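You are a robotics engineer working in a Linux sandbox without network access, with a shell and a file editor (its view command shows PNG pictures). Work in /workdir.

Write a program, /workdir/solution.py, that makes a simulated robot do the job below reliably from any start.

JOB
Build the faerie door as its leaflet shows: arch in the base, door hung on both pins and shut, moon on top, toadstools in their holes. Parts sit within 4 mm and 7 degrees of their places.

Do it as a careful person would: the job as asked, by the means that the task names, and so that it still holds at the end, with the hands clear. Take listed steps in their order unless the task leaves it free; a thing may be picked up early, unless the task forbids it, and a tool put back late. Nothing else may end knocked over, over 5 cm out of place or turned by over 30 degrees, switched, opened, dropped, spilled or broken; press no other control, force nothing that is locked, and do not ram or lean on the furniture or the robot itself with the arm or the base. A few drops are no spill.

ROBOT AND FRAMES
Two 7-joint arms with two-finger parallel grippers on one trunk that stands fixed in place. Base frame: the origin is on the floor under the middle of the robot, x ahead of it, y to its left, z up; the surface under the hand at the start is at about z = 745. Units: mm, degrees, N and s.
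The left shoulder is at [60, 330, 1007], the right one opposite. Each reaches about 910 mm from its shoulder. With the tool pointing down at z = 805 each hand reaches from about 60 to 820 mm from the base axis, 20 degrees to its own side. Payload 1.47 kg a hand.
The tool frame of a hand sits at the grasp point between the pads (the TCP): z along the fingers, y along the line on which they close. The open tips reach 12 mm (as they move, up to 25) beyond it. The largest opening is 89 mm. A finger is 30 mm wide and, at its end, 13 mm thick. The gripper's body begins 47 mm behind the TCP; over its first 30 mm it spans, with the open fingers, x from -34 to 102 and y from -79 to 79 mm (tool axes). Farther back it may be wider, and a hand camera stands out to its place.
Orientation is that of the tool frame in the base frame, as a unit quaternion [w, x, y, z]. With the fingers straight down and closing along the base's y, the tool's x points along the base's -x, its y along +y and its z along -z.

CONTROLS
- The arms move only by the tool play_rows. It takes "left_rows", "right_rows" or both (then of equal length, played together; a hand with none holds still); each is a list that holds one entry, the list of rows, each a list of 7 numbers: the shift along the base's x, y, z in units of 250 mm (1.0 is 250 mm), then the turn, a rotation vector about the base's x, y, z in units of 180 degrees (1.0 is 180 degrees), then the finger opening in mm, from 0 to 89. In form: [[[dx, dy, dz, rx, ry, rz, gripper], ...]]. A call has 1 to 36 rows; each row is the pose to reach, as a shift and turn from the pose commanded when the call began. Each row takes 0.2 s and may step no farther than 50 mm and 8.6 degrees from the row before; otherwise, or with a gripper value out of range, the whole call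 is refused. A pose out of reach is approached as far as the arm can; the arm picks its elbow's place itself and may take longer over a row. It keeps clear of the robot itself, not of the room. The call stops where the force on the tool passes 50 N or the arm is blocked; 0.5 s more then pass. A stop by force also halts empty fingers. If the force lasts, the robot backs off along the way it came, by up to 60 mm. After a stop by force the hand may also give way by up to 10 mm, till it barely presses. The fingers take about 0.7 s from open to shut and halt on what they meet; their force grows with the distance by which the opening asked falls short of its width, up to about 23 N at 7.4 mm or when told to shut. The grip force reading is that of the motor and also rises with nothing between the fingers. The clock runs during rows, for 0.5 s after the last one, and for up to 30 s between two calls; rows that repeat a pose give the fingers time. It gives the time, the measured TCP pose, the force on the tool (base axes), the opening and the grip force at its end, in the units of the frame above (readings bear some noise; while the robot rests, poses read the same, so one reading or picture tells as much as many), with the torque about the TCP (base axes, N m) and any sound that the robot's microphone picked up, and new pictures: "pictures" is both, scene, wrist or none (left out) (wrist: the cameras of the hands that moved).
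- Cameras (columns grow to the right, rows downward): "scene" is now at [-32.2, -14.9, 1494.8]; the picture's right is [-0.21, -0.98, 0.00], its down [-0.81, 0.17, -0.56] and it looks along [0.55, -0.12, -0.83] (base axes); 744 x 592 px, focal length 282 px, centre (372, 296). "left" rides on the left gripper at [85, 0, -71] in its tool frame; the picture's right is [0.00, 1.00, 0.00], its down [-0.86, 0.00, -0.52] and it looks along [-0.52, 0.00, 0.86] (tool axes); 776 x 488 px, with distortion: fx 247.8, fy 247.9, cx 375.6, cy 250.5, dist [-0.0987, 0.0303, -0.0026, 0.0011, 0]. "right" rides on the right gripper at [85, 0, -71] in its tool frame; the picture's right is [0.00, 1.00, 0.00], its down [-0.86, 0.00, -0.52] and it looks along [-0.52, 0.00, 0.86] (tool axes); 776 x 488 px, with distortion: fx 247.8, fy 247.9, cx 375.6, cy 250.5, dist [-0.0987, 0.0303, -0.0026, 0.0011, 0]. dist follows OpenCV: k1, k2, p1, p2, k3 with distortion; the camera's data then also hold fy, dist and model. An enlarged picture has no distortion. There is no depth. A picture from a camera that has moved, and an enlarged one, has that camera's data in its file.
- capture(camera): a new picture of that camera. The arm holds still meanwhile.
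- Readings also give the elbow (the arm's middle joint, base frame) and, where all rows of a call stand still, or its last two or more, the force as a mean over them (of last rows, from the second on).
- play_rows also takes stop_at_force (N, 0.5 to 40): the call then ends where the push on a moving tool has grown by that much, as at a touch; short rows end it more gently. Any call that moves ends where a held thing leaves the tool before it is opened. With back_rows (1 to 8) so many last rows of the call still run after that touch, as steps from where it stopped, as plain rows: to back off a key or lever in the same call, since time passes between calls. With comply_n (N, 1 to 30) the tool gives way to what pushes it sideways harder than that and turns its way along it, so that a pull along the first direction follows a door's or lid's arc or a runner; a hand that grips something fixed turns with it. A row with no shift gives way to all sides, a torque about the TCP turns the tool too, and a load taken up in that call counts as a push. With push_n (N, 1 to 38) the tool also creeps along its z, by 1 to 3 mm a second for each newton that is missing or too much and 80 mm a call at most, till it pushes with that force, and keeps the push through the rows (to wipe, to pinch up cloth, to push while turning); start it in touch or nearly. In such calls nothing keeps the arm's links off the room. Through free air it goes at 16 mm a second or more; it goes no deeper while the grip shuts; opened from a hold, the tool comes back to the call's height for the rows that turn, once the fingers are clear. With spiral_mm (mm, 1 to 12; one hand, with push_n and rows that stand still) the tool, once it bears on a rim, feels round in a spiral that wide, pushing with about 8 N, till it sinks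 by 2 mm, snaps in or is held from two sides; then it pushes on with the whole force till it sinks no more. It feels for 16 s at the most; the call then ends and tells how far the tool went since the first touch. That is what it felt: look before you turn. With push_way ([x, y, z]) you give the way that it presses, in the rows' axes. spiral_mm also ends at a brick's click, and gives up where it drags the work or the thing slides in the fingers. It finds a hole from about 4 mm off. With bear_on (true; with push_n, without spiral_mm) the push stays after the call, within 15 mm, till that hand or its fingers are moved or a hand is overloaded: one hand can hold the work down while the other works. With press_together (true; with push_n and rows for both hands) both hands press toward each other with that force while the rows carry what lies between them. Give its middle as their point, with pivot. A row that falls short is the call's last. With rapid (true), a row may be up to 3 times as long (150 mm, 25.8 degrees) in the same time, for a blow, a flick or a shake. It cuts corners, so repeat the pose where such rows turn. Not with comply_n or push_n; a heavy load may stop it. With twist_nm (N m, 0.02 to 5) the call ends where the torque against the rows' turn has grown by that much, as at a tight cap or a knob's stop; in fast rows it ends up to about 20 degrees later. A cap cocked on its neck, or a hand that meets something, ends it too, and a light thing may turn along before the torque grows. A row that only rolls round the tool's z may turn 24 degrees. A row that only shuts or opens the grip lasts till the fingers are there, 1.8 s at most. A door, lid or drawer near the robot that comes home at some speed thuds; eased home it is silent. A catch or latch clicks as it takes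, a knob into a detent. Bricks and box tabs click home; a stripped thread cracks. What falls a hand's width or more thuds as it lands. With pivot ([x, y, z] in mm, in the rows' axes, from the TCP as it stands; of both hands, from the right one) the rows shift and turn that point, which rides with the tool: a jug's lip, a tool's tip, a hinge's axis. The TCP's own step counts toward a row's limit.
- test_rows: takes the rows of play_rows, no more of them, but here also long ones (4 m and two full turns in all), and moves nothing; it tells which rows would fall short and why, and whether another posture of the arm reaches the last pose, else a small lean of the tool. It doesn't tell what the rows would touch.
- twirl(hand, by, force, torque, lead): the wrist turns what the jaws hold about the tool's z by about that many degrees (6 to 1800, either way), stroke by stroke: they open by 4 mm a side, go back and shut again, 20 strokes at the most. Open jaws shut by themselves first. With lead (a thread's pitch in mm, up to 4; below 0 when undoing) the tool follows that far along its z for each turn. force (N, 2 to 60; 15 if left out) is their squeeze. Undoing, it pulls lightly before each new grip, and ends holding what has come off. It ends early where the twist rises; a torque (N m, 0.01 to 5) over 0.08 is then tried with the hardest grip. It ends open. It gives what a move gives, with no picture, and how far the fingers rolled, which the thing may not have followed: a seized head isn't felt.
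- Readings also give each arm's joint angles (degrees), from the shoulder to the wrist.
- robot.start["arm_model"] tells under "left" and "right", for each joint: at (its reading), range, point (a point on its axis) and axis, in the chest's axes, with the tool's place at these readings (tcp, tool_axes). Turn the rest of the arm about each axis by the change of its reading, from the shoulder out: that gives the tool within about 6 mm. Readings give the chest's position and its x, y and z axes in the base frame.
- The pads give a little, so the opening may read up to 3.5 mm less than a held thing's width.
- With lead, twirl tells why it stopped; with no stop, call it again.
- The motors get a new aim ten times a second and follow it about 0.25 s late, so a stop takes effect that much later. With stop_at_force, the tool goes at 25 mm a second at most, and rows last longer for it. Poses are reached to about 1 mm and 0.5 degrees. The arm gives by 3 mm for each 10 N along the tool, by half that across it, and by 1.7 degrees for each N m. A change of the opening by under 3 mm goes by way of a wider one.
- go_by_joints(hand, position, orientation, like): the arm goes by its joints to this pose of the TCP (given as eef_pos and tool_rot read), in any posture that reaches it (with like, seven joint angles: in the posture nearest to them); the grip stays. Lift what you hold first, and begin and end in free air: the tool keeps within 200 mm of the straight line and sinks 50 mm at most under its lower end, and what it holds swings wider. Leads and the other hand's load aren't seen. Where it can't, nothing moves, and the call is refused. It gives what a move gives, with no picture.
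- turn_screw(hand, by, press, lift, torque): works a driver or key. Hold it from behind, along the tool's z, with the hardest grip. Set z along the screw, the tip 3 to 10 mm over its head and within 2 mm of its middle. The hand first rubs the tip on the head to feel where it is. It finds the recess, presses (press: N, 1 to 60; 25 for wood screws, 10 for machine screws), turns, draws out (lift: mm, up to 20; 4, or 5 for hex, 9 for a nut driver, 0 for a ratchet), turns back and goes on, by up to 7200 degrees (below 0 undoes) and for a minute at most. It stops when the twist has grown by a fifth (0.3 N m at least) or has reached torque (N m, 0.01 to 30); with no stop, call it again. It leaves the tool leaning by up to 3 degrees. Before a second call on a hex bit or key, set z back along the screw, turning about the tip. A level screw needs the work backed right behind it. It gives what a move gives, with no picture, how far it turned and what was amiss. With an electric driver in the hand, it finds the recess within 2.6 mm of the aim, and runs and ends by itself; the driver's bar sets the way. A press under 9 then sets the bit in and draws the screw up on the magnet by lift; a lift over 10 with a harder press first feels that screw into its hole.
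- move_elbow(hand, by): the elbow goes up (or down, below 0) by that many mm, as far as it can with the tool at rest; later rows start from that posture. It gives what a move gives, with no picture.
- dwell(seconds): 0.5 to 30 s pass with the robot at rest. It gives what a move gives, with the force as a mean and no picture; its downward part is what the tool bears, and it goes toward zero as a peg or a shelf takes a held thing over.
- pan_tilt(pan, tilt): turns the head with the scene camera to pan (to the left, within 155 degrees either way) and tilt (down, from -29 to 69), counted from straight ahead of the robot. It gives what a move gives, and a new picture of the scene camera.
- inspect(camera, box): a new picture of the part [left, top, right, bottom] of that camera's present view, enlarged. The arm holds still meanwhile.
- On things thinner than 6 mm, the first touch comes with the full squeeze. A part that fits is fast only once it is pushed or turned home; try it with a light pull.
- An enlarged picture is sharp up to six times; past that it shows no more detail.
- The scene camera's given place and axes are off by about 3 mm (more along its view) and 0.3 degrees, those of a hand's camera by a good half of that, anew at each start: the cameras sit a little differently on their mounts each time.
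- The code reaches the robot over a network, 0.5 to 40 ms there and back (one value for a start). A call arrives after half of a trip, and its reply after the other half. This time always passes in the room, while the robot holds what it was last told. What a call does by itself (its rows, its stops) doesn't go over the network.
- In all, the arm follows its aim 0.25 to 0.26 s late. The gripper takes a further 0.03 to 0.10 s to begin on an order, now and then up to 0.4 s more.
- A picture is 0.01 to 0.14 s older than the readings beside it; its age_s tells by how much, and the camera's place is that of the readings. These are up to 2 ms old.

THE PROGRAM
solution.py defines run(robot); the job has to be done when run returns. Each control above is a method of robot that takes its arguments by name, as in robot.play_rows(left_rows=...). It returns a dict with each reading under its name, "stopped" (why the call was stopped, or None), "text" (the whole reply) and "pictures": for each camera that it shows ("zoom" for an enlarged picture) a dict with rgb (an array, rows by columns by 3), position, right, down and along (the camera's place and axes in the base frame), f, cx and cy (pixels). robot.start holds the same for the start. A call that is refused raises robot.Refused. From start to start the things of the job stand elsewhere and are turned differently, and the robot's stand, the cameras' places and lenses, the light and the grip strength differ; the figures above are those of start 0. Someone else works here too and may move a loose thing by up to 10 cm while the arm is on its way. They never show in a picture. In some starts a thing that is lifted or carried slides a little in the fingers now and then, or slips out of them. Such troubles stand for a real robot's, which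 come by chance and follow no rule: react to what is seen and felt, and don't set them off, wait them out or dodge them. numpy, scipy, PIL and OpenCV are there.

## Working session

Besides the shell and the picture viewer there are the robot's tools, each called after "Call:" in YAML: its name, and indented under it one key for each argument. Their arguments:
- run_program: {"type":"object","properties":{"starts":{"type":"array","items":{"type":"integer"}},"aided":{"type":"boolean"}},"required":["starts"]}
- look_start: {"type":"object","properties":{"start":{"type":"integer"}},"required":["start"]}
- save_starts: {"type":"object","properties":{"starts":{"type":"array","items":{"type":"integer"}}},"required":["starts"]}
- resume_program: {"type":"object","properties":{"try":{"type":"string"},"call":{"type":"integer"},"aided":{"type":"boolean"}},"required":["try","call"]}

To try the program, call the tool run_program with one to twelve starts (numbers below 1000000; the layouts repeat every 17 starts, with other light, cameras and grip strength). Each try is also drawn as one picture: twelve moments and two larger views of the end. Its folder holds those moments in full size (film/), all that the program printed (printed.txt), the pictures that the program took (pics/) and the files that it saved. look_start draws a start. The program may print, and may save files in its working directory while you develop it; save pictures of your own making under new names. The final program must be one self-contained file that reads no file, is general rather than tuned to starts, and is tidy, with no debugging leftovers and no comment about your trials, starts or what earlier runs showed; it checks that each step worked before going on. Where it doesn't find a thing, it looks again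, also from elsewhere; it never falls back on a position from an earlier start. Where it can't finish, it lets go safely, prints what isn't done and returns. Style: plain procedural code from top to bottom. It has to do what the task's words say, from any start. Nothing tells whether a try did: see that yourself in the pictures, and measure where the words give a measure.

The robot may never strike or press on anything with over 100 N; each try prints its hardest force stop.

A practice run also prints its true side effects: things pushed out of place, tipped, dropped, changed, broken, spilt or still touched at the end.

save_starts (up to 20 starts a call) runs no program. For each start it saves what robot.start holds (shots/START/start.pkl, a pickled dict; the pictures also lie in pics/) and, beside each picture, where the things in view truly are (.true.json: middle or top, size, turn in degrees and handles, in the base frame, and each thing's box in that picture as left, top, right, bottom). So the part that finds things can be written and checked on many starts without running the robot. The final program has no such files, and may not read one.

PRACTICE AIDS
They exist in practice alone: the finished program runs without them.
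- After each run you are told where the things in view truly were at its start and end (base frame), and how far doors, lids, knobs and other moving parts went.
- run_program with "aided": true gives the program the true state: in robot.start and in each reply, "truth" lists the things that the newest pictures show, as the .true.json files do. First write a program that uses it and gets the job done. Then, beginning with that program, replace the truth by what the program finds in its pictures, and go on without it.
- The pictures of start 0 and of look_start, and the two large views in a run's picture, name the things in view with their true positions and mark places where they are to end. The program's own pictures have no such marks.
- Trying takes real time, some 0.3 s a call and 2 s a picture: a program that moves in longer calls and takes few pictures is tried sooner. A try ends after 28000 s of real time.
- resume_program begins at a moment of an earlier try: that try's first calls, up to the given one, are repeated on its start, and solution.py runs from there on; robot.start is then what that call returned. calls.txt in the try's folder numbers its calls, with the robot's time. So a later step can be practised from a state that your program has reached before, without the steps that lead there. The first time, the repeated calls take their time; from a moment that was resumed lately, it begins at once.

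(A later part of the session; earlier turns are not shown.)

Call:
run_program:
  starts: [167,174,179,180,181,182,183,184,185,186,187,188]

```text
start 167: the program ran to its end; ended at 630 s after 294 calls; force stops 0; side effects: none; picture: runs/053_start167/film.png
truly, at the start (base frame, mm): mossy base middle [544.0, -176.0, 768.0], turned -7.0 degrees; stone arch middle [480.0, 90.0, 835.0], turned -90.0 degrees; teal faerie door middle [372.0, 98.0, 810.0], turned -90.0 degrees; gold moon topper middle [251.0, -76.0, 763.0], turned 58.0 degrees; red toadstool middle [503.0, -50.0, 792.0], turned -34.0 degrees; purple toadstool middle [390.0, 16.0, 783.0], turned 121.0 degrees; faerie door project board middle [417.0, -40.0, 755.0], turned -90.0 degrees; purple t-shirt middle [431.0, -538.0, 783.0]; laundry tray middle [427.0, -530.0, 772.0], turned -90.0 degrees; folded green t-shirt middle [407.0, 405.0, 776.0], turned -89.0 degrees; folded green t-shirt middle [417.0, 410.0, 755.0], turned -91.0 degrees; door leaflet middle [732.0, 179.0, 878.0], turned -86.0 degrees
truly, at the end (base frame, mm): mossy base middle [545.0, -176.0, 768.0], turned -7.0 degrees; stone arch middle [549.0, -151.0, 848.0], turned -7.0 degrees; teal faerie door middle [540.0, -161.0, 842.0], turned -6.0 degrees; gold moon topper middle [550.0, -145.0, 938.0], turned -7.0 degrees; red toadstool middle [609.0, -210.0, 805.0], turned -40.0 degrees; purple toadstool middle [469.0, -195.0, 796.0], turned 126.0 degrees; folded green t-shirt middle [407.0, 405.0, 776.0], turned -89.0 degrees; folded green t-shirt middle [417.0, 410.0, 755.0], turned -91.0 degrees; purple t-shirt middle [431.0, -538.0, 783.0]
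arch: the arch left the fingers
The faerie door is built.
calls 294 pics 121 clock 630.0 real 640

start 174: the program ran to its end; ended at 523 s after 233 calls; force stops 0; side effects: none; picture: runs/053_start174/film.png
truly, at the start (base frame, mm): mossy base middle [560.0, -49.0, 768.0], turned -9.0 degrees; stone arch middle [531.0, 184.0, 835.0], turned -90.0 degrees; teal faerie door middle [423.0, 192.0, 810.0], turned -90.0 degrees; gold moon topper middle [463.0, 115.0, 772.0], turned -39.0 degrees; red toadstool middle [462.0, -211.0, 783.0], turned -55.0 degrees; purple toadstool middle [292.0, -29.0, 774.0], turned -140.0 degrees; faerie door project board middle [468.0, 54.0, 755.0], turned -90.0 degrees; purple t-shirt middle [481.0, -438.0, 783.0]; laundry tray middle [477.0, -430.0, 772.0], turned -90.0 degrees; door leaflet middle [762.0, 295.0, 878.0], turned -92.0 degrees
truly, at the end (base frame, mm): mossy base middle [560.0, -49.0, 768.0], turned -9.0 degrees; stone arch middle [564.0, -25.0, 848.0], turned -9.0 degrees; teal faerie door middle [555.0, -34.0, 842.0], turned -8.0 degrees; gold moon topper middle [565.0, -18.0, 938.0], turned -9.0 degrees; red toadstool middle [623.0, -86.0, 805.0], turned -57.0 degrees; purple toadstool middle [484.0, -67.0, 796.0], turned -147.0 degrees; folded green t-shirt middle [457.0, 505.0, 776.0], turned -89.0 degrees; purple t-shirt middle [481.0, -438.0, 783.0]; folded green t-shirt middle [467.0, 510.0, 755.0], turned -91.0 degrees; laundry tray middle [477.0, -430.0, 772.0], turned -90.0 degrees
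The faerie door is built.
calls 233 pics 98 clock 522.8 real 550

start 179: the program ran to its end; ended at 530 s after 237 calls; force stops 0; side effects: none; picture: runs/053_start179/film.png
truly, at the start (base frame, mm): mossy base middle [633.0, -77.0, 768.0], turned -22.0 degrees; stone arch middle [582.0, 199.0, 835.0], turned -90.0 degrees; teal faerie door middle [473.0, 207.0, 810.0], turned -90.0 degrees; gold moon topper middle [343.0, 49.0, 763.0], turned 48.0 degrees; red toadstool middle [444.0, 106.0, 792.0], turned 72.0 degrees; purple toadstool middle [353.0, -148.0, 774.0], turned -32.0 degrees; faerie door project board middle [519.0, 69.0, 755.0], turned -90.0 degrees
truly, at the end (base frame, mm): mossy base middle [633.0, -77.0, 768.0], turned -22.0 degrees; stone arch middle [643.0, -54.0, 848.0], turned -22.0 degrees; teal faerie door middle [632.0, -61.0, 842.0], turned -21.0 degrees; gold moon topper middle [646.0, -48.0, 938.0], turned -21.0 degrees; red toadstool middle [687.0, -126.0, 805.0], turned 69.0 degrees; purple toadstool middle [554.0, -76.0, 796.0], turned -36.0 degrees; folded green t-shirt middle [507.0, 506.0, 776.0], turned -89.0 degrees; purple t-shirt middle [531.0, -438.0, 783.0]; folded green t-shirt middle [517.0, 510.0, 755.0], turned -91.0 degrees
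The faerie door is built.
calls 237 pics 98 clock 530.0 real 530

start 180: the program ran to its end; ended at 538 s after 244 calls; force stops 0; side effects: none; picture: runs/053_start180/film.png
truly, at the start (base frame, mm): mossy base middle [571.0, -259.0, 768.0], turned -26.0 degrees; stone arch middle [531.0, 40.0, 835.0], turned -90.0 degrees; teal faerie door middle [422.0, 48.0, 810.0], turned -90.0 degrees; gold moon topper middle [442.0, -49.0, 772.0], turned 76.0 degrees; red toadstool middle [307.0, -134.0, 783.0], turned -164.0 degrees; purple toadstool middle [391.0, -312.0, 783.0], turned -21.0 degrees; purple t-shirt middle [481.0, -588.0, 783.0]; laundry tray middle [477.0, -580.0, 772.0], turned -90.0 degrees; faerie door project board middle [467.0, -90.0, 755.0], turned -90.0 degrees; door leaflet middle [779.0, 113.0, 878.0], turned -95.0 degrees
truly, at the end (base frame, mm): mossy base middle [571.0, -259.0, 768.0], turned -26.0 degrees; stone arch middle [582.0, -236.0, 848.0], turned -26.0 degrees; teal faerie door middle [570.0, -242.0, 842.0], turned -26.0 degrees; gold moon topper middle [585.0, -230.0, 938.0], turned 155.0 degrees; red toadstool middle [621.0, -313.0, 805.0], turned -161.0 degrees; purple toadstool middle [492.0, -254.0, 796.0], turned -21.0 degrees; folded green t-shirt middle [457.0, 355.0, 776.0], turned -89.0 degrees; folded green t-shirt middle [467.0, 359.0, 755.0], turned -91.0 degrees; half moon middle [422.0, 553.0, 751.0], turned -65.0 degrees; sign letter a middle [337.0, 547.0, 751.0], turned -70.0 degrees
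The faerie door is built.
calls 244 pics 96 clock 538.0 real 557

start 181: the program ran to its end; ended at 581 s after 259 calls; force stops 0; side effects: none; picture: runs/053_start181/film.png
truly, at the start (base frame, mm): mossy base middle [480.0, -65.0, 768.0], turned -134.0 degrees; stone arch middle [484.0, 213.0, 835.0], turned -92.0 degrees; teal faerie door middle [376.0, 225.0, 810.0], turned -92.0 degrees; gold moon topper middle [307.0, 163.0, 772.0], turned -128.0 degrees; red toadstool middle [322.0, -233.0, 783.0], turned 139.0 degrees; purple toadstool middle [408.0, 138.0, 783.0], turned 166.0 degrees; faerie door project board middle [416.0, 85.0, 755.0], turned -92.0 degrees; door leaflet middle [731.0, 200.0, 878.0], turned -89.0 degrees; purple t-shirt middle [431.0, -438.0, 783.0]; laundry tray middle [427.0, -430.0, 772.0], turned -90.0 degrees; folded green t-shirt middle [407.0, 505.0, 776.0], turned -89.0 degrees; folded green t-shirt middle [417.0, 510.0, 755.0], turned -91.0 degrees
truly, at the end (base frame, mm): mossy base middle [480.0, -65.0, 768.0], turned -134.0 degrees; stone arch middle [498.0, -82.0, 848.0], turned -134.0 degrees; teal faerie door middle [496.0, -70.0, 842.0], turned -133.0 degrees; gold moon topper middle [503.0, -87.0, 938.0], turned -134.0 degrees; red toadstool middle [413.0, -96.0, 805.0], turned -139.0 degrees; purple toadstool middle [511.0, 8.0, 796.0], turned 168.0 degrees; purple t-shirt middle [431.0, -438.0, 783.0]; folded green t-shirt middle [407.0, 505.0, 776.0], turned -89.0 degrees; laundry tray middle [427.0, -430.0, 772.0], turned -90.0 degrees; folded green t-shirt middle [417.0, 510.0, 755.0], turned -91.0 degrees
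red: the red is not where it was
The faerie door is built.
calls 259 pics 106 clock 581.2 real 600

start 182: the program ran to its end; ended at 486 s after 229 calls; force stops 0; side effects: none; picture: runs/053_start182/film.png
truly, at the start (base frame, mm): mossy base middle [506.0, -314.0, 768.0], turned -147.0 degrees; stone arch middle [594.0, 11.0, 835.0], turned -97.0 degrees; teal faerie door middle [487.0, 33.0, 810.0], turned -97.0 degrees; gold moon topper middle [496.0, -68.0, 772.0], turned -113.0 degrees; red toadstool middle [346.0, -216.0, 783.0], turned 123.0 degrees; purple toadstool middle [377.0, -92.0, 783.0], turned 131.0 degrees; faerie door project board middle [514.0, -110.0, 755.0], turned -97.0 degrees; purple t-shirt middle [531.0, -588.0, 783.0]; door leaflet middle [843.0, 125.0, 878.0], turned -93.0 degrees; laundry tray middle [527.0, -580.0, 772.0], turned -90.0 degrees; folded green t-shirt middle [507.0, 355.0, 776.0], turned -89.0 degrees; folded green t-shirt middle [517.0, 359.0, 755.0], turned -91.0 degrees
truly, at the end (base frame, mm): mossy base middle [506.0, -314.0, 768.0], turned -147.0 degrees; stone arch middle [519.0, -335.0, 848.0], turned -147.0 degrees; teal faerie door middle [520.0, -322.0, 842.0], turned -146.0 degrees; gold moon topper middle [522.0, -341.0, 938.0], turned -146.0 degrees; red toadstool middle [434.0, -330.0, 805.0], turned 124.0 degrees; purple toadstool middle [552.0, -250.0, 796.0], turned 135.0 degrees; folded green t-shirt middle [507.0, 355.0, 776.0], turned -89.0 degrees; folded green t-shirt middle [517.0, 359.0, 755.0], turned -91.0 degrees; sign letter a middle [387.0, 547.0, 751.0], turned -70.0 degrees
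The faerie door is built.
calls 229 pics 96 clock 485.7 real 508

start 183: the program ran to its end; ended at 1101 s after 483 calls; force stops 0; side effects: none; picture: runs/053_start183/film.png
truly, at the start (base frame, mm): mossy base middle [481.0, -158.0, 768.0], turned 161.0 degrees; stone arch middle [513.0, 103.0, 835.0], turned -94.0 degrees; teal faerie door middle [405.0, 119.0, 810.0], turned -94.0 degrees; gold moon topper middle [620.0, 96.0, 763.0], turned -90.0 degrees; red toadstool middle [305.0, -9.0, 792.0], turned -121.0 degrees; purple toadstool middle [365.0, -344.0, 774.0], turned -115.0 degrees; purple t-shirt middle [481.0, -538.0, 783.0]; laundry tray middle [477.0, -530.0, 772.0], turned -90.0 degrees; faerie door project board middle [440.0, -22.0, 755.0], turned -94.0 degrees; folded green t-shirt middle [457.0, 405.0, 776.0], turned -89.0 degrees
truly, at the end (base frame, mm): mossy base middle [481.0, -158.0, 768.0], turned 161.0 degrees; stone arch middle [473.0, -181.0, 848.0], turned 161.0 degrees; teal faerie door middle [484.0, -174.0, 842.0], turned 162.0 degrees; gold moon topper middle [447.0, -393.0, 752.0], turned 48.0 degrees; red toadstool middle [305.0, -9.0, 792.0], turned -121.0 degrees; purple toadstool middle [333.0, -184.0, 783.0], turned -76.0 degrees; folded green t-shirt middle [457.0, 405.0, 776.0], turned -89.0 degrees; folded green t-shirt middle [467.0, 410.0, 755.0], turned -91.0 degrees
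door: the door left the fingers
moon: the left arm did not get there (None)
there is no clear path for the moon
moon: the purple is not where it was
The moon is not to be found.
Not done: moon, red, purple
calls 483 pics 190 clock 1101.4 real 985

start 184: the program ran to its end; ended at 525 s after 225 calls; force stops 0; side effects: none; picture: runs/053_start184/film.png
truly, at the start (base frame, mm): mossy base middle [544.0, -176.0, 768.0], turned -7.0 degrees; stone arch middle [480.0, 90.0, 835.0], turned -90.0 degrees; teal faerie door middle [372.0, 98.0, 810.0], turned -90.0 degrees; gold moon topper middle [251.0, -76.0, 763.0], turned 58.0 degrees; red toadstool middle [503.0, -50.0, 792.0], turned -34.0 degrees; purple toadstool middle [390.0, 16.0, 783.0], turned 121.0 degrees; door leaflet middle [732.0, 179.0, 878.0], turned -86.0 degrees; faerie door project board middle [417.0, -40.0, 755.0], turned -90.0 degrees; purple t-shirt middle [431.0, -538.0, 783.0]; folded green t-shirt middle [407.0, 405.0, 776.0], turned -89.0 degrees; laundry tray middle [427.0, -530.0, 772.0], turned -90.0 degrees; folded green t-shirt middle [417.0, 410.0, 755.0], turned -91.0 degrees
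truly, at the end (base frame, mm): mossy base middle [544.0, -176.0, 768.0], turned -7.0 degrees; stone arch middle [547.0, -151.0, 848.0], turned -7.0 degrees; teal faerie door middle [538.0, -161.0, 842.0], turned -6.0 degrees; gold moon topper middle [548.0, -145.0, 938.0], turned -7.0 degrees; red toadstool middle [609.0, -210.0, 805.0], turned -34.0 degrees; purple toadstool middle [468.0, -196.0, 796.0], turned 120.0 degrees; folded green t-shirt middle [407.0, 405.0, 776.0], turned -89.0 degrees; folded green t-shirt middle [417.0, 410.0, 755.0], turned -91.0 degrees; purple t-shirt middle [431.0, -538.0, 783.0]
The faerie door is built.
calls 225 pics 96 clock 524.6 real 565

start 185: the program ran to its end; ended at 562 s after 250 calls; force stops 0; side effects: none; picture: runs/053_start185/film.png
truly, at the start (base frame, mm): mossy base middle [489.0, -66.0, 768.0], turned -154.0 degrees; stone arch middle [488.0, 109.0, 835.0], turned -91.0 degrees; teal faerie door middle [380.0, 118.0, 810.0], turned -91.0 degrees; gold moon topper middle [262.0, 50.0, 763.0], turned 141.0 degrees; red toadstool middle [604.0, 147.0, 762.0], turned 98.0 degrees; purple toadstool middle [234.0, -173.0, 774.0], turned -16.0 degrees; faerie door project board middle [422.0, -20.0, 755.0], turned -91.0 degrees; folded green t-shirt middle [407.0, 455.0, 776.0], turned -89.0 degrees
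truly, at the end (base frame, mm): mossy base middle [489.0, -66.0, 768.0], turned -154.0 degrees; stone arch middle [500.0, -89.0, 848.0], turned -154.0 degrees; teal faerie door middle [502.0, -76.0, 842.0], turned -154.0 degrees; gold moon topper middle [502.0, -94.0, 938.0], turned -154.0 degrees; red toadstool middle [416.0, -72.0, 805.0], turned 108.0 degrees; purple toadstool middle [543.0, -8.0, 796.0], turned -16.0 degrees; folded green t-shirt middle [407.0, 455.0, 776.0], turned -89.0 degrees; folded green t-shirt middle [417.0, 459.0, 755.0], turned -91.0 degrees; purple t-shirt middle [431.0, -488.0, 783.0]; laundry tray middle [427.0, -480.0, 772.0], turned -90.0 degrees
The faerie door is built.
calls 250 pics 104 clock 561.8 real 562

start 186: the program ran to its end; ended at 538 s after 246 calls; force stops 0; side effects: none; picture: runs/053_start186/film.png
truly, at the start (base frame, mm): mossy base middle [511.0, -66.0, 768.0], turned -172.0 degrees; stone arch middle [478.0, 102.0, 835.0], turned -90.0 degrees; teal faerie door middle [370.0, 111.0, 810.0], turned -90.0 degrees; gold moon topper middle [345.0, -332.0, 763.0], turned -19.0 degrees; red toadstool middle [302.0, -32.0, 792.0], turned 170.0 degrees; purple toadstool middle [236.0, -282.0, 774.0], turned 96.0 degrees; faerie door project board middle [414.0, -27.0, 755.0], turned -90.0 degrees; folded green t-shirt middle [407.0, 405.0, 776.0], turned -89.0 degrees; purple t-shirt middle [431.0, -538.0, 783.0]; laundry tray middle [427.0, -530.0, 772.0], turned -90.0 degrees; folded green t-shirt middle [417.0, 410.0, 755.0], turned -91.0 degrees
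truly, at the end (base frame, mm): mossy base middle [511.0, -66.0, 768.0], turned -172.0 degrees; stone arch middle [513.0, -90.0, 848.0], turned -172.0 degrees; teal faerie door middle [519.0, -79.0, 842.0], turned -171.0 degrees; gold moon topper middle [514.0, -97.0, 938.0], turned 8.0 degrees; red toadstool middle [439.0, -49.0, 805.0], turned 171.0 degrees; purple toadstool middle [580.0, -27.0, 796.0], turned 94.0 degrees; folded green t-shirt middle [407.0, 405.0, 776.0], turned -89.0 degrees; folded green t-shirt middle [417.0, 410.0, 755.0], turned -91.0 degrees; purple t-shirt middle [431.0, -538.0, 783.0]
The faerie door is built.
calls 246 pics 98 clock 537.5 real 537

start 187: the program ran to its end; ended at 664 s after 295 calls; force stops 0; side effects: none; picture: runs/053_start187/film.png
truly, at the start (base frame, mm): mossy base middle [449.0, -344.0, 768.0], turned -12.0 degrees; stone arch middle [502.0, -11.0, 835.0], turned -98.0 degrees; teal faerie door middle [396.0, 12.0, 810.0], turned -98.0 degrees; gold moon topper middle [492.0, -106.0, 772.0], turned -176.0 degrees; red toadstool middle [359.0, -208.0, 792.0], turned 141.0 degrees; purple toadstool middle [344.0, -21.0, 783.0], turned -62.0 degrees; purple t-shirt middle [431.0, -588.0, 783.0]; laundry tray middle [427.0, -580.0, 772.0], turned -90.0 degrees; faerie door project board middle [421.0, -131.0, 755.0], turned -98.0 degrees; door leaflet middle [715.0, 87.0, 878.0], turned -90.0 degrees
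truly, at the end (base frame, mm): mossy base middle [449.0, -344.0, 768.0], turned -12.0 degrees; stone arch middle [455.0, -320.0, 848.0], turned -12.0 degrees; teal faerie door middle [445.0, -329.0, 842.0], turned -11.0 degrees; gold moon topper middle [457.0, -314.0, 938.0], turned 168.0 degrees; red toadstool middle [510.0, -385.0, 805.0], turned 142.0 degrees; purple toadstool middle [371.0, -357.0, 796.0], turned -67.0 degrees; folded green t-shirt middle [407.0, 355.0, 776.0], turned -89.0 degrees; folded green t-shirt middle [417.0, 360.0, 755.0], turned -91.0 degrees; half moon middle [372.0, 553.0, 751.0], turned -65.0 degrees
moon: the moon left the fingers
The faerie door is built.
calls 295 pics 124 clock 663.7 real 652

start 188: the program ran to its end; ended at 603 s after 266 calls; force stops 0; side effects: none; picture: runs/053_start188/film.png
truly, at the start (base frame, mm): mossy base middle [437.0, -92.0, 768.0], turned -81.0 degrees; stone arch middle [490.0, 109.0, 835.0], turned -90.0 degrees; teal faerie door middle [382.0, 118.0, 810.0], turned -90.0 degrees; gold moon topper middle [247.0, -91.0, 763.0], turned 95.0 degrees; red toadstool middle [327.0, 129.0, 792.0], turned -171.0 degrees; purple toadstool middle [434.0, -266.0, 774.0], turned -134.0 degrees; faerie door project board middle [426.0, -20.0, 755.0], turned -90.0 degrees; folded green t-shirt middle [407.0, 455.0, 776.0], turned -89.0 degrees
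truly, at the end (base frame, mm): mossy base middle [437.0, -92.0, 768.0], turned -81.0 degrees; stone arch middle [462.0, -88.0, 848.0], turned -81.0 degrees; teal faerie door middle [450.0, -82.0, 842.0], turned -80.0 degrees; gold moon topper middle [468.0, -87.0, 938.0], turned 99.0 degrees; red toadstool middle [421.0, -164.0, 805.0], turned -143.0 degrees; purple toadstool middle [397.0, -24.0, 796.0], turned -129.0 degrees; folded green t-shirt middle [407.0, 455.0, 776.0], turned -89.0 degrees; folded green t-shirt middle [417.0, 459.0, 755.0], turned -91.0 degrees; purple t-shirt middle [431.0, -488.0, 783.0]; laundry tray middle [427.0, -480.0, 772.0], turned -90.0 degrees
red: the red is not where it was
The faerie door is built.
calls 266 pics 110 clock 602.4 real 591
```

```bash
cd /workdir; awk '/fit_part moon/{f=1} f' runs/053_start183/log.txt | grep -v 'measure moon.*moved \[ *[0-9][0-9.]* *[1-3][0-9]\.' | cut -c1-215 | head -100
```

```text
229  498s  fit_part moon 
229  498s   locate moon 
230  500s    play r 8 <513.6,-175.5,1083.1 yaw0.1 z(-0.260,0.002,-0.97)> e [ 1.8  0.5 -1.2] 0.0 F [ 0.4 -0.3 -0.1] w 88.7 q [ 17  14  -1  79   4 102  17]   
233  504s    play l 19 <620.7,108.7,867.3 yaw90.0 z(-0.000,-0.259,-0.97)> e [-1.1 -0.3  0.8] 0.4 F [ 0.1 -0.3 -0.7] w 88.7 q [21 28 -4 98 21 51 94]   
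235  508s    play l 23 <607.8,103.2,867.0 yaw-30.0 z(0.000,0.000,-1.00)> e [ 1.   0.5 -0.2] 0.3 F [0.  1.  0.3] w 88.7 q [14 30 11 94 -6 57 -4]   
236  510s    measure moon [#95,#96] <620.2,95.2,746.3 yaw90.0 z(-0.007,0.034,1.00)> sure 0.63 moved [0.9 2.5] 
236  510s   locate -> True
236  511s    plan_move moon -> [left,grasp(2, 0, 0)c6<0.0,0.0,35.6 yaw90.0 z(0.000,0.000,-1.00)>,goal(arch<0.0,0.0,153.0 yaw0.0 z(0.000,0.000,1.00)>)] (1.2s)
236  511s   next_move moon -> [moon,left,grasp(2, 0, 0)c6<0.0,0.0,35.6 yaw90.0 z(0.000,0.000,-1.00)>,goal(arch<0.0,0.0,153.0 yaw0.0 z(0.000,0.000,1.00)>)] (1.2s)
236  511s   take left moon grasp(2, 0, 0)c6<0.0,0.0,35.6 yaw90.0 z(0.000,0.000,-1.00)> 
237  514s    play l 27 <619.7,98.0,827.5 yaw180.0 z(0.007,-0.034,-1.00)> e [-1.2 -0.4  0.9] 0.3 F [-0.2 -0.2  0.4] w 54.1 q [  -7   40   37   93  -26   55 -142]   
238  515s    measure moon [#97] <621.2,95.0,746.3 yaw89.6 z(-0.007,0.034,1.00)> sure 0.65 moved [0.9 0.4] 
239  516s    play l 1 <620.6,97.4,817.5 yaw179.6 z(0.007,-0.034,-1.00)> e [ 0.9 -0.3  0.2] 0.2 F [0.  0.1 0.1] w 54.1 q [  -7   41   36   93  -26   54 -142]   
240  516s    play l 1 <620.6,97.4,817.5 yaw179.6 z(0.007,-0.034,-1.00)> e [ 0.6 -0.1 -1. ] 0.2 F [-0.2  0.4  0.3] w 54.1 q [  -7   41   36   93  -26   54 -142]   
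241  517s    play l 1 <620.6,97.4,817.5 yaw179.6 z(0.007,-0.034,-1.00)> e [-0.7  1.   0. ] 0.6 F [-0.9 -0.1 -0.7] w 54.1 q [  -7   41   36   93  -27   54 -142]   
242  518s    play l 9 <620.9,96.2,781.9 yaw179.6 z(0.007,-0.034,-1.00)> e [-0.2 -0.1  0.4] 0.2 F [-0.8  0.6  0.7] w 54.1 q [  -6   44   35   93  -28   50 -141] 4  
243  519s    play l 6 <620.7,96.1,782.3 yaw179.7 z(0.004,-0.036,-1.00)> e [-0.1  0.1  0. ] 0.0 F [ 0.1  0.6 -0.2] w 39.5 q [  -6   44   35   93  -28   50 -141]   
244  522s    play l 11 <620.6,96.2,807.3 yaw179.7 z(0.004,-0.036,-1.00)> e [-0.1 -0.2 -1.2] 0.0 F [ 0.3  0.2 -0.1] w 39.5 q [  -6   42   36   93  -27   53 -142]   
244  522s   put left goal(arch<0.0,0.0,153.0 yaw0.0 z(0.000,0.000,1.00)>) 
247  524s    hold moon #98 [0.65, 0.52] shift [2.8 0.2 1. ] turn [-0.7  9.4  0.6] [0.47, 0.47, 0.51] 
249  539s    play l 47 <469.1,-191.1,988.1 yaw-108.2 z(0.067,0.154,-0.99)> e [0.9 1.  0.7] 0.5 F [0.4 0.  0. ] w 39.5 q [ 50  59  20  24 -25 103 -51] 3  
250  541s    play l 4 <469.1,-191.1,988.1 yaw-108.2 z(0.067,0.154,-0.99)> e [-1.3  1.3 -0.5] 0.2 F [ 0.1 -0.3  0.4] w 39.5 q [ 52  61  19  19 -25 106 -52]   
251  542s    measure arch [#101] <471.5,-186.4,767.6 yaw161.0 z(-0.001,-0.000,1.00)> sure 0.68 moved [0.6 0.3] 
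251  542s    measure arch [#101] <471.5,-186.4,767.6 yaw161.0 z(-0.001,-0.000,1.00)> sure 0.68 moved [0.6 0.3] 
251  542s    line_up left goal(arch<0.0,0.0,153.0 yaw0.0 z(0.000,0.000,1.00)>) 
254  546s     hold moon #102 [0.87, 0.83] shift [-4.5  0.4  1.2] turn [-0.6 -9.9  0.2] [0.75, 0.32, 0.73, 0.73, 0.76] 
255  547s     play l 4 <470.5,-187.9,981.4 yaw-108.4 z(0.020,-0.016,-1.00)> e [ 1.3 -3.9  3.4] 2.9 F [ 0.  -0.2 -1. ] w 39.5 q [ 55  73  26  -3 -29 111 -56] 5  
256  548s     play l 2 <470.5,-187.9,981.4 yaw-108.4 z(0.020,-0.016,-1.00)> e [ 2.7 -3.7  3.3] 2.4 F [-1.  -0.4 -1.2] w 39.5 q [ 54  73  26  -3 -29 110 -56] 5  
257  549s     play l 2 <470.5,-187.9,981.4 yaw-108.4 z(0.020,-0.016,-1.00)> e [ 2.3 -5.   3.4] 2.0 F [0.2 0.2 0. ] w 39.5 q [ 54  73  26  -3 -29 110 -56] 5  
260  552s     hold moon #105 [0.87, 0.82] shift [ 0.8  0.  -1.3] turn [-0.  -0.5  0.1] [0.75, 0.28, 0.74, 0.74] 
261  553s     play l 4 <470.9,-186.9,970.1 yaw-108.3 z(0.018,-0.024,-1.00)> e [ 2.4 -5.5 12.9] 2.6 F [-0.6 -0.3  1.2] w 39.5 q [ 54  73  26  -4 -29 110 -56] 5  
262  554s     play l 4 <470.9,-186.9,970.1 yaw-108.3 z(0.018,-0.024,-1.00)> e [ 3.2 -5.7 12.3] 2.5 F [ 0.4 -0.5  0.1] w 39.5 q [ 54  73  27  -3 -28 110 -56] 5  
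263  555s     play l 4 <470.9,-186.9,970.1 yaw-108.3 z(0.018,-0.024,-1.00)> e [ 3.1 -6.8  9.9] 2.1 F [-0.7 -0.3 -0.7] w 39.5 q [ 54  74  30  -4 -32 110 -56] 5  
263  555s    lower left goal(arch<0.0,0.0,153.0 yaw0.0 z(0.000,0.000,1.00)>) False 
264  556s     play l 18 <470.9,-186.9,955.1 yaw-108.3 z(0.018,-0.024,-1.00)> e [ 4.4 -6.7 22.9] 2.0 F [-0.8  0.6  0.5] w 39.5 q [ 54  74  30  -4 -32 110 -56] 3  
265  557s     measure arch [#108] <471.3,-186.9,767.6 yaw160.9 z(0.000,0.002,1.00)> sure 0.64 moved [0.5 0.1] 
265  557s     measure arch [#108] <471.3,-186.9,767.6 yaw160.9 z(0.000,0.002,1.00)> sure 0.64 moved [0.5 0.1] 
268  561s     hold moon #109 [0.86, 0.8] shift [0.  0.  0.1] turn [-0.   0.1  0. ] [0.73, 0.27, 0.73, 0.74] 
268  561s    lower -> False
269  563s    play l 8 <470.9,-186.9,980.2 yaw-108.3 z(0.018,-0.025,-1.00)> e [ 4.9 -6.3  1. ] 1.7 F [ 0.1 -0.6 -0.8] w 39.5 q [ 54  73  30  -4 -31 110 -56]   
269  563s    !! put the left arm did not get there (None)
269  563s   recover 
269  563s    put_down left 
269  563s     put left goal(board<0.1,100.2,9.0 yaw-120.0 z(0.000,0.000,1.00)>) 
272  567s      hold moon #112 [0.79, 0.47] shift [-3.7  0.3  5.1] turn [-0.2  0.3  0. ] [0.55, 0.21, 0.55, 0.55, 0.55] 
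272  568s      route <475.8,-193.2,981.2 yaw-108.2 z(0.006,0.002,-1.00)> <534.3,-33.8,818.2 yaw-123.5 z(0.017,-0.025,-1.00)> None 0.2s
272  568s      route <475.8,-193.2,981.2 yaw-108.2 z(0.006,0.002,-1.00)> <534.3,-33.8,818.2 yaw-123.5 z(0.017,-0.025,-1.00)> None 0.2s
272  568s      !! put there is no clear path for the moon
274  572s     play l 65 <475.8,-193.2,787.5 yaw-108.2 z(0.006,0.002,-1.00)> e [  2.3  -2.2 177.9] 0.6 F [0.2 0.9 0.7] w 39.5 q [ 54  75  33  -4 -34 109 -56] 4 ose now lies on the row's line, as far along as the tool
274  572s     let_go left 
275  573s      HEARD heard: thud
275  573s      play l 6 <478.1,-195.4,965.4 yaw-108.2 z(0.006,0.012,-1.00)> e [0. 0. 0.] 0.0 F [-0.3  0.   0.2] w 53.5 q [ 54  75  33  -4 -34 109 -56]   
276  574s      play l 8 <477.9,-195.9,1005.0 yaw-108.2 z(0.006,0.012,-1.00)> e [-0.5 -1.4  0.6] 0.0 F [0.3 0.2 0.4] w 53.5 q [ 48  64  34  13 -32 106 -52]   
276  574s     !! put_down there is no clear path for the moon
276  574s   locate moon 
277  575s    play l 7 <438.7,-171.8,1095.6 yaw-108.2 z(0.006,0.012,-1.00)> e [ 36.9 -24.5 -83.8] 0.0 F [-0.9 -0.1  0.3] w 53.5 q [ 48  62  28  15 -26 105 -53]   
278  576s    play l 5 <450.7,-176.2,1081.8 yaw-108.2 z(0.006,0.012,-1.00)> e [-0.6  0.9 -2.5] 0.4 F [-0.3 -0.6  0. ] w 53.5 q [ 46  51  28  24 -23 108 -51]   
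281  581s    play r 15 <473.9,-200.6,1048.1 yaw-120.0 z(0.129,0.224,-0.97)> e [-1.  -1.1  0.7] 0.5 F [ 0.  -0.3 -0.2] w 88.7 q [ 20 -18  -7 125  10  62 129]   
284  586s    play r 39 <488.7,-184.5,1048.1 yaw30.0 z(-0.224,-0.129,-0.97)> e [-0.  0. -0.] 0.3 F [-1.   0.3  0.8] w 88.7 q [ 26   8  -7  92  -2  95 -11]   
285  587s    measure arch [#115,#116] <470.7,-187.9,767.7 yaw161.2 z(-0.000,0.002,1.00)> sure 0.73 moved [1.2 0.3] 
285  587s    measure arch [#115,#116] <470.7,-187.9,767.7 yaw161.2 z(-0.000,0.002,1.00)> sure 0.73 moved [1.2 0.3] 
285  588s    measure moon [#115,#116] <469.5,-189.6,926.3 yaw161.2 z(0.289,-0.076,0.95)> sure 0.00 moved [3.2 2.6] 
285  588s     measure moon [#115,#116] <449.4,-160.3,811.2 yaw-138.4 z(-0.273,0.262,-0.93)> sure 0.42 moved [3.9 3.2] 
285  588s     measure moon [#115,#116] <440.7,-163.9,811.9 yaw-141.4 z(-0.066,0.430,-0.90)> sure 0.02 moved [1.7 4.7] 
285  588s     measure moon [#115,#116] <453.1,-154.6,810.9 yaw-131.0 z(-0.404,0.060,-0.91)> sure 0.29 moved [1.6 7.4] 
285  588s     measure moon [#115,#116] <433.6,-169.6,809.0 yaw-148.8 z(0.165,0.607,-0.78)> sure 0.04 moved [1.7 6.5] 
285  588s     measure moon [#115,#116] <460.7,-151.6,806.2 yaw-131.5 z(-0.631,-0.078,-0.77)> sure 0.38 moved [5.8 7.1] 
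285  588s     measure moon [#115,#116] <445.5,-143.6,796.1 yaw-11.2 z(-0.340,-0.938,0.06)> sure 0.16 moved [4.5 2. ] 
285  588s     measure moon [#115,#116] <445.5,-144.0,804.2 yaw-44.5 z(-0.421,-0.896,-0.14)> sure 0.20 moved [1.6 1.6] 
285  588s     measure moon [#115,#116] <439.3,-137.3,787.9 yaw29.3 z(-0.209,-0.898,0.39)> sure 0.04 moved [6.  2.7] 
285  588s     measure moon [#115,#116] <435.1,-146.2,782.5 yaw42.7 z(-0.076,-0.818,0.57)> sure 0.12 moved [1.4 1. ] 
285  588s     measure moon [#115,#116] <456.4,-166.0,814.9 yaw-2.7 z(-0.928,-0.203,-0.31)> sure 0.14 moved [3.  1.4] 
285  588s     measure moon [#115,#116] <455.6,-166.4,807.8 yaw-45.0 z(-0.977,-0.207,-0.04)> sure 0.10 moved [1.6 0.3] 
285  588s     measure moon [#115,#116] <458.1,-167.1,819.5 yaw5.4 z(-0.809,-0.236,-0.54)> sure 0.17 moved [9.1 2.2] 
285  588s     measure moon [#115,#116] <454.4,-168.7,800.0 yaw-151.9 z(-0.962,-0.139,0.24)> sure 0.07 moved [3.2 2.7] 
285  588s     measure moon [#115,#116] <447.1,-164.9,828.2 yaw10.0 z(-0.619,-0.202,-0.76)> sure 0.02 moved [2.9 1.6] 
285  588s     measure moon [#115,#116] <415.2,-165.7,755.5 yaw-120.8 z(-0.272,0.272,-0.92)> sure 0.00 moved [0. 0.] 
285  588s     measure moon [#115,#116] <410.7,-172.4,753.6 yaw-127.1 z(-0.121,0.497,-0.86)> sure 0.00 moved [0. 0.] 
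285  588s     measure moon [#115,#116] <419.1,-158.3,755.3 yaw-114.9 z(-0.402,0.026,-0.92)> sure 0.00 moved [0. 0.] 
285  588s     measure moon [#115,#116] <405.8,-178.0,749.7 yaw-134.8 z(0.040,0.683,-0.73)> sure 0.00 moved [0. 0.] 
285  588s     measure moon [#115,#116] <422.1,-150.9,752.9 yaw-108.4 z(-0.501,-0.222,-0.84)> sure 0.00 moved [0. 0.] 
285  588s     measure moon [#115,#116] <425.3,-163.6,775.7 yaw-124.7 z(-0.315,0.304,-0.90)> sure 0.00 moved [0. 0.] 
285  588s     measure moon [#115,#116] <420.2,-170.0,774.0 yaw-132.0 z(-0.146,0.518,-0.84)> sure 0.00 moved [0. 0.] 
285  588s     measure moon [#115,#116] <429.6,-156.4,775.3 yaw-117.8 z(-0.460,0.066,-0.89)> sure 0.00 moved [0. 0.] 
285  588s     measure moon [#115,#116] <414.8,-175.2,770.3 yaw-140.6 z(0.034,0.692,-0.72)> sure 0.00 moved [0. 0.] 
285  588s     measure moon [#115,#116] <432.8,-149.2,772.8 yaw-110.2 z(-0.568,-0.176,-0.80)> sure 0.00 moved [0. 0.] 
285  588s     measure moon [#115,#116] <429.2,-165.3,758.3 yaw75.8 z(-0.869,-0.442,-0.22)> sure 0.00 moved [0. 0.] 
285  588s     measure moon [#115,#116] <428.8,-163.1,750.3 yaw131.4 z(-0.857,-0.513,0.05)> sure 0.00 moved [0. 0.] 
285  588s     measure moon [#115,#116] <427.5,-168.4,765.9 yaw53.5 z(-0.813,-0.338,-0.47)> sure 0.00 moved [0. 0.] 
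285  588s     measure moon [#115,#116] <426.5,-162.2,742.3 yaw174.8 z(-0.779,-0.544,0.31)> sure 0.00 moved [0. 0.] 
285  588s     measure moon [#115,#116] <424.0,-172.3,772.3 yaw43.7 z(-0.694,-0.207,-0.69)> sure 0.00 moved [0. 0.] 
285  588s     measure moon [#115,#116] <480.7,-299.6,862.1 yaw-103.2 z(0.559,-0.001,0.83)> sure 0.07 moved [ 3.6 60.5] 
285  589s     measure moon [#115,#116] <511.0,-307.9,856.9 yaw-108.2 z(-0.873,-0.165,0.46)> sure 0.20 moved [6.3 6.2] 
285  589s     measure moon [#115,#116] <457.7,-194.6,845.5 yaw-149.2 z(-0.101,0.953,-0.28)> sure 0.15 moved [5.5 5.2] 
285  589s     measure moon [#115,#116] <464.4,-189.3,855.0 yaw-128.3 z(-0.260,0.842,-0.47)> sure 0.06 moved [7.2 5. ] 
285  589s     measure moon [#115,#116] <465.1,-191.3,833.3 yaw70.9 z(-0.360,0.594,0.72)> sure 0.21 moved [3.  7.5] 
285  589s     measure moon [#115,#116] <465.2,-194.9,837.8 yaw70.2 z(-0.380,0.747,0.55)> sure 0.17 moved [3.4 6. ] 
285  589s     measure moon [#115,#116] <424.4,-191.2,836.0 yaw53.3 z(0.479,0.558,0.68)> sure 0.00 moved [12.3  6.2] 
285  589s     measure moon [#115,#116] <444.6,-186.0,824.9 yaw61.9 z(0.273,0.362,0.89)> sure 0.16 moved [7.1 6.4] 
285  589s     measure moon [#115,#116] <435.3,-190.1,835.6 yaw64.3 z(0.468,0.709,0.53)> sure 0.09 moved [4.2 6.4] 
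```

```bash
cd /workdir; wc -l dev/src/* solution.py; cat dev/mk.sh
```

```text
   167 dev/src/10_geometry.py
   122 dev/src/20_shapes.py
   262 dev/src/30_vision.py
   373 dev/src/40_arms.py
   428 dev/src/50_looking.py
   343 dev/src/60_planning.py
   409 dev/src/70_job.py
   105 dev/src/90_dev.py
  2209 solution.py
  4418 total
#!/bin/bash
cd /workdir
if [ "$1" = final ]; then cat dev/src/[1-7]*.py > solution.py; else cat dev/src/[1-9]*.py "$@" > solution.py; fi
python3 -m py_compile solution.py && wc -l solution.py
```

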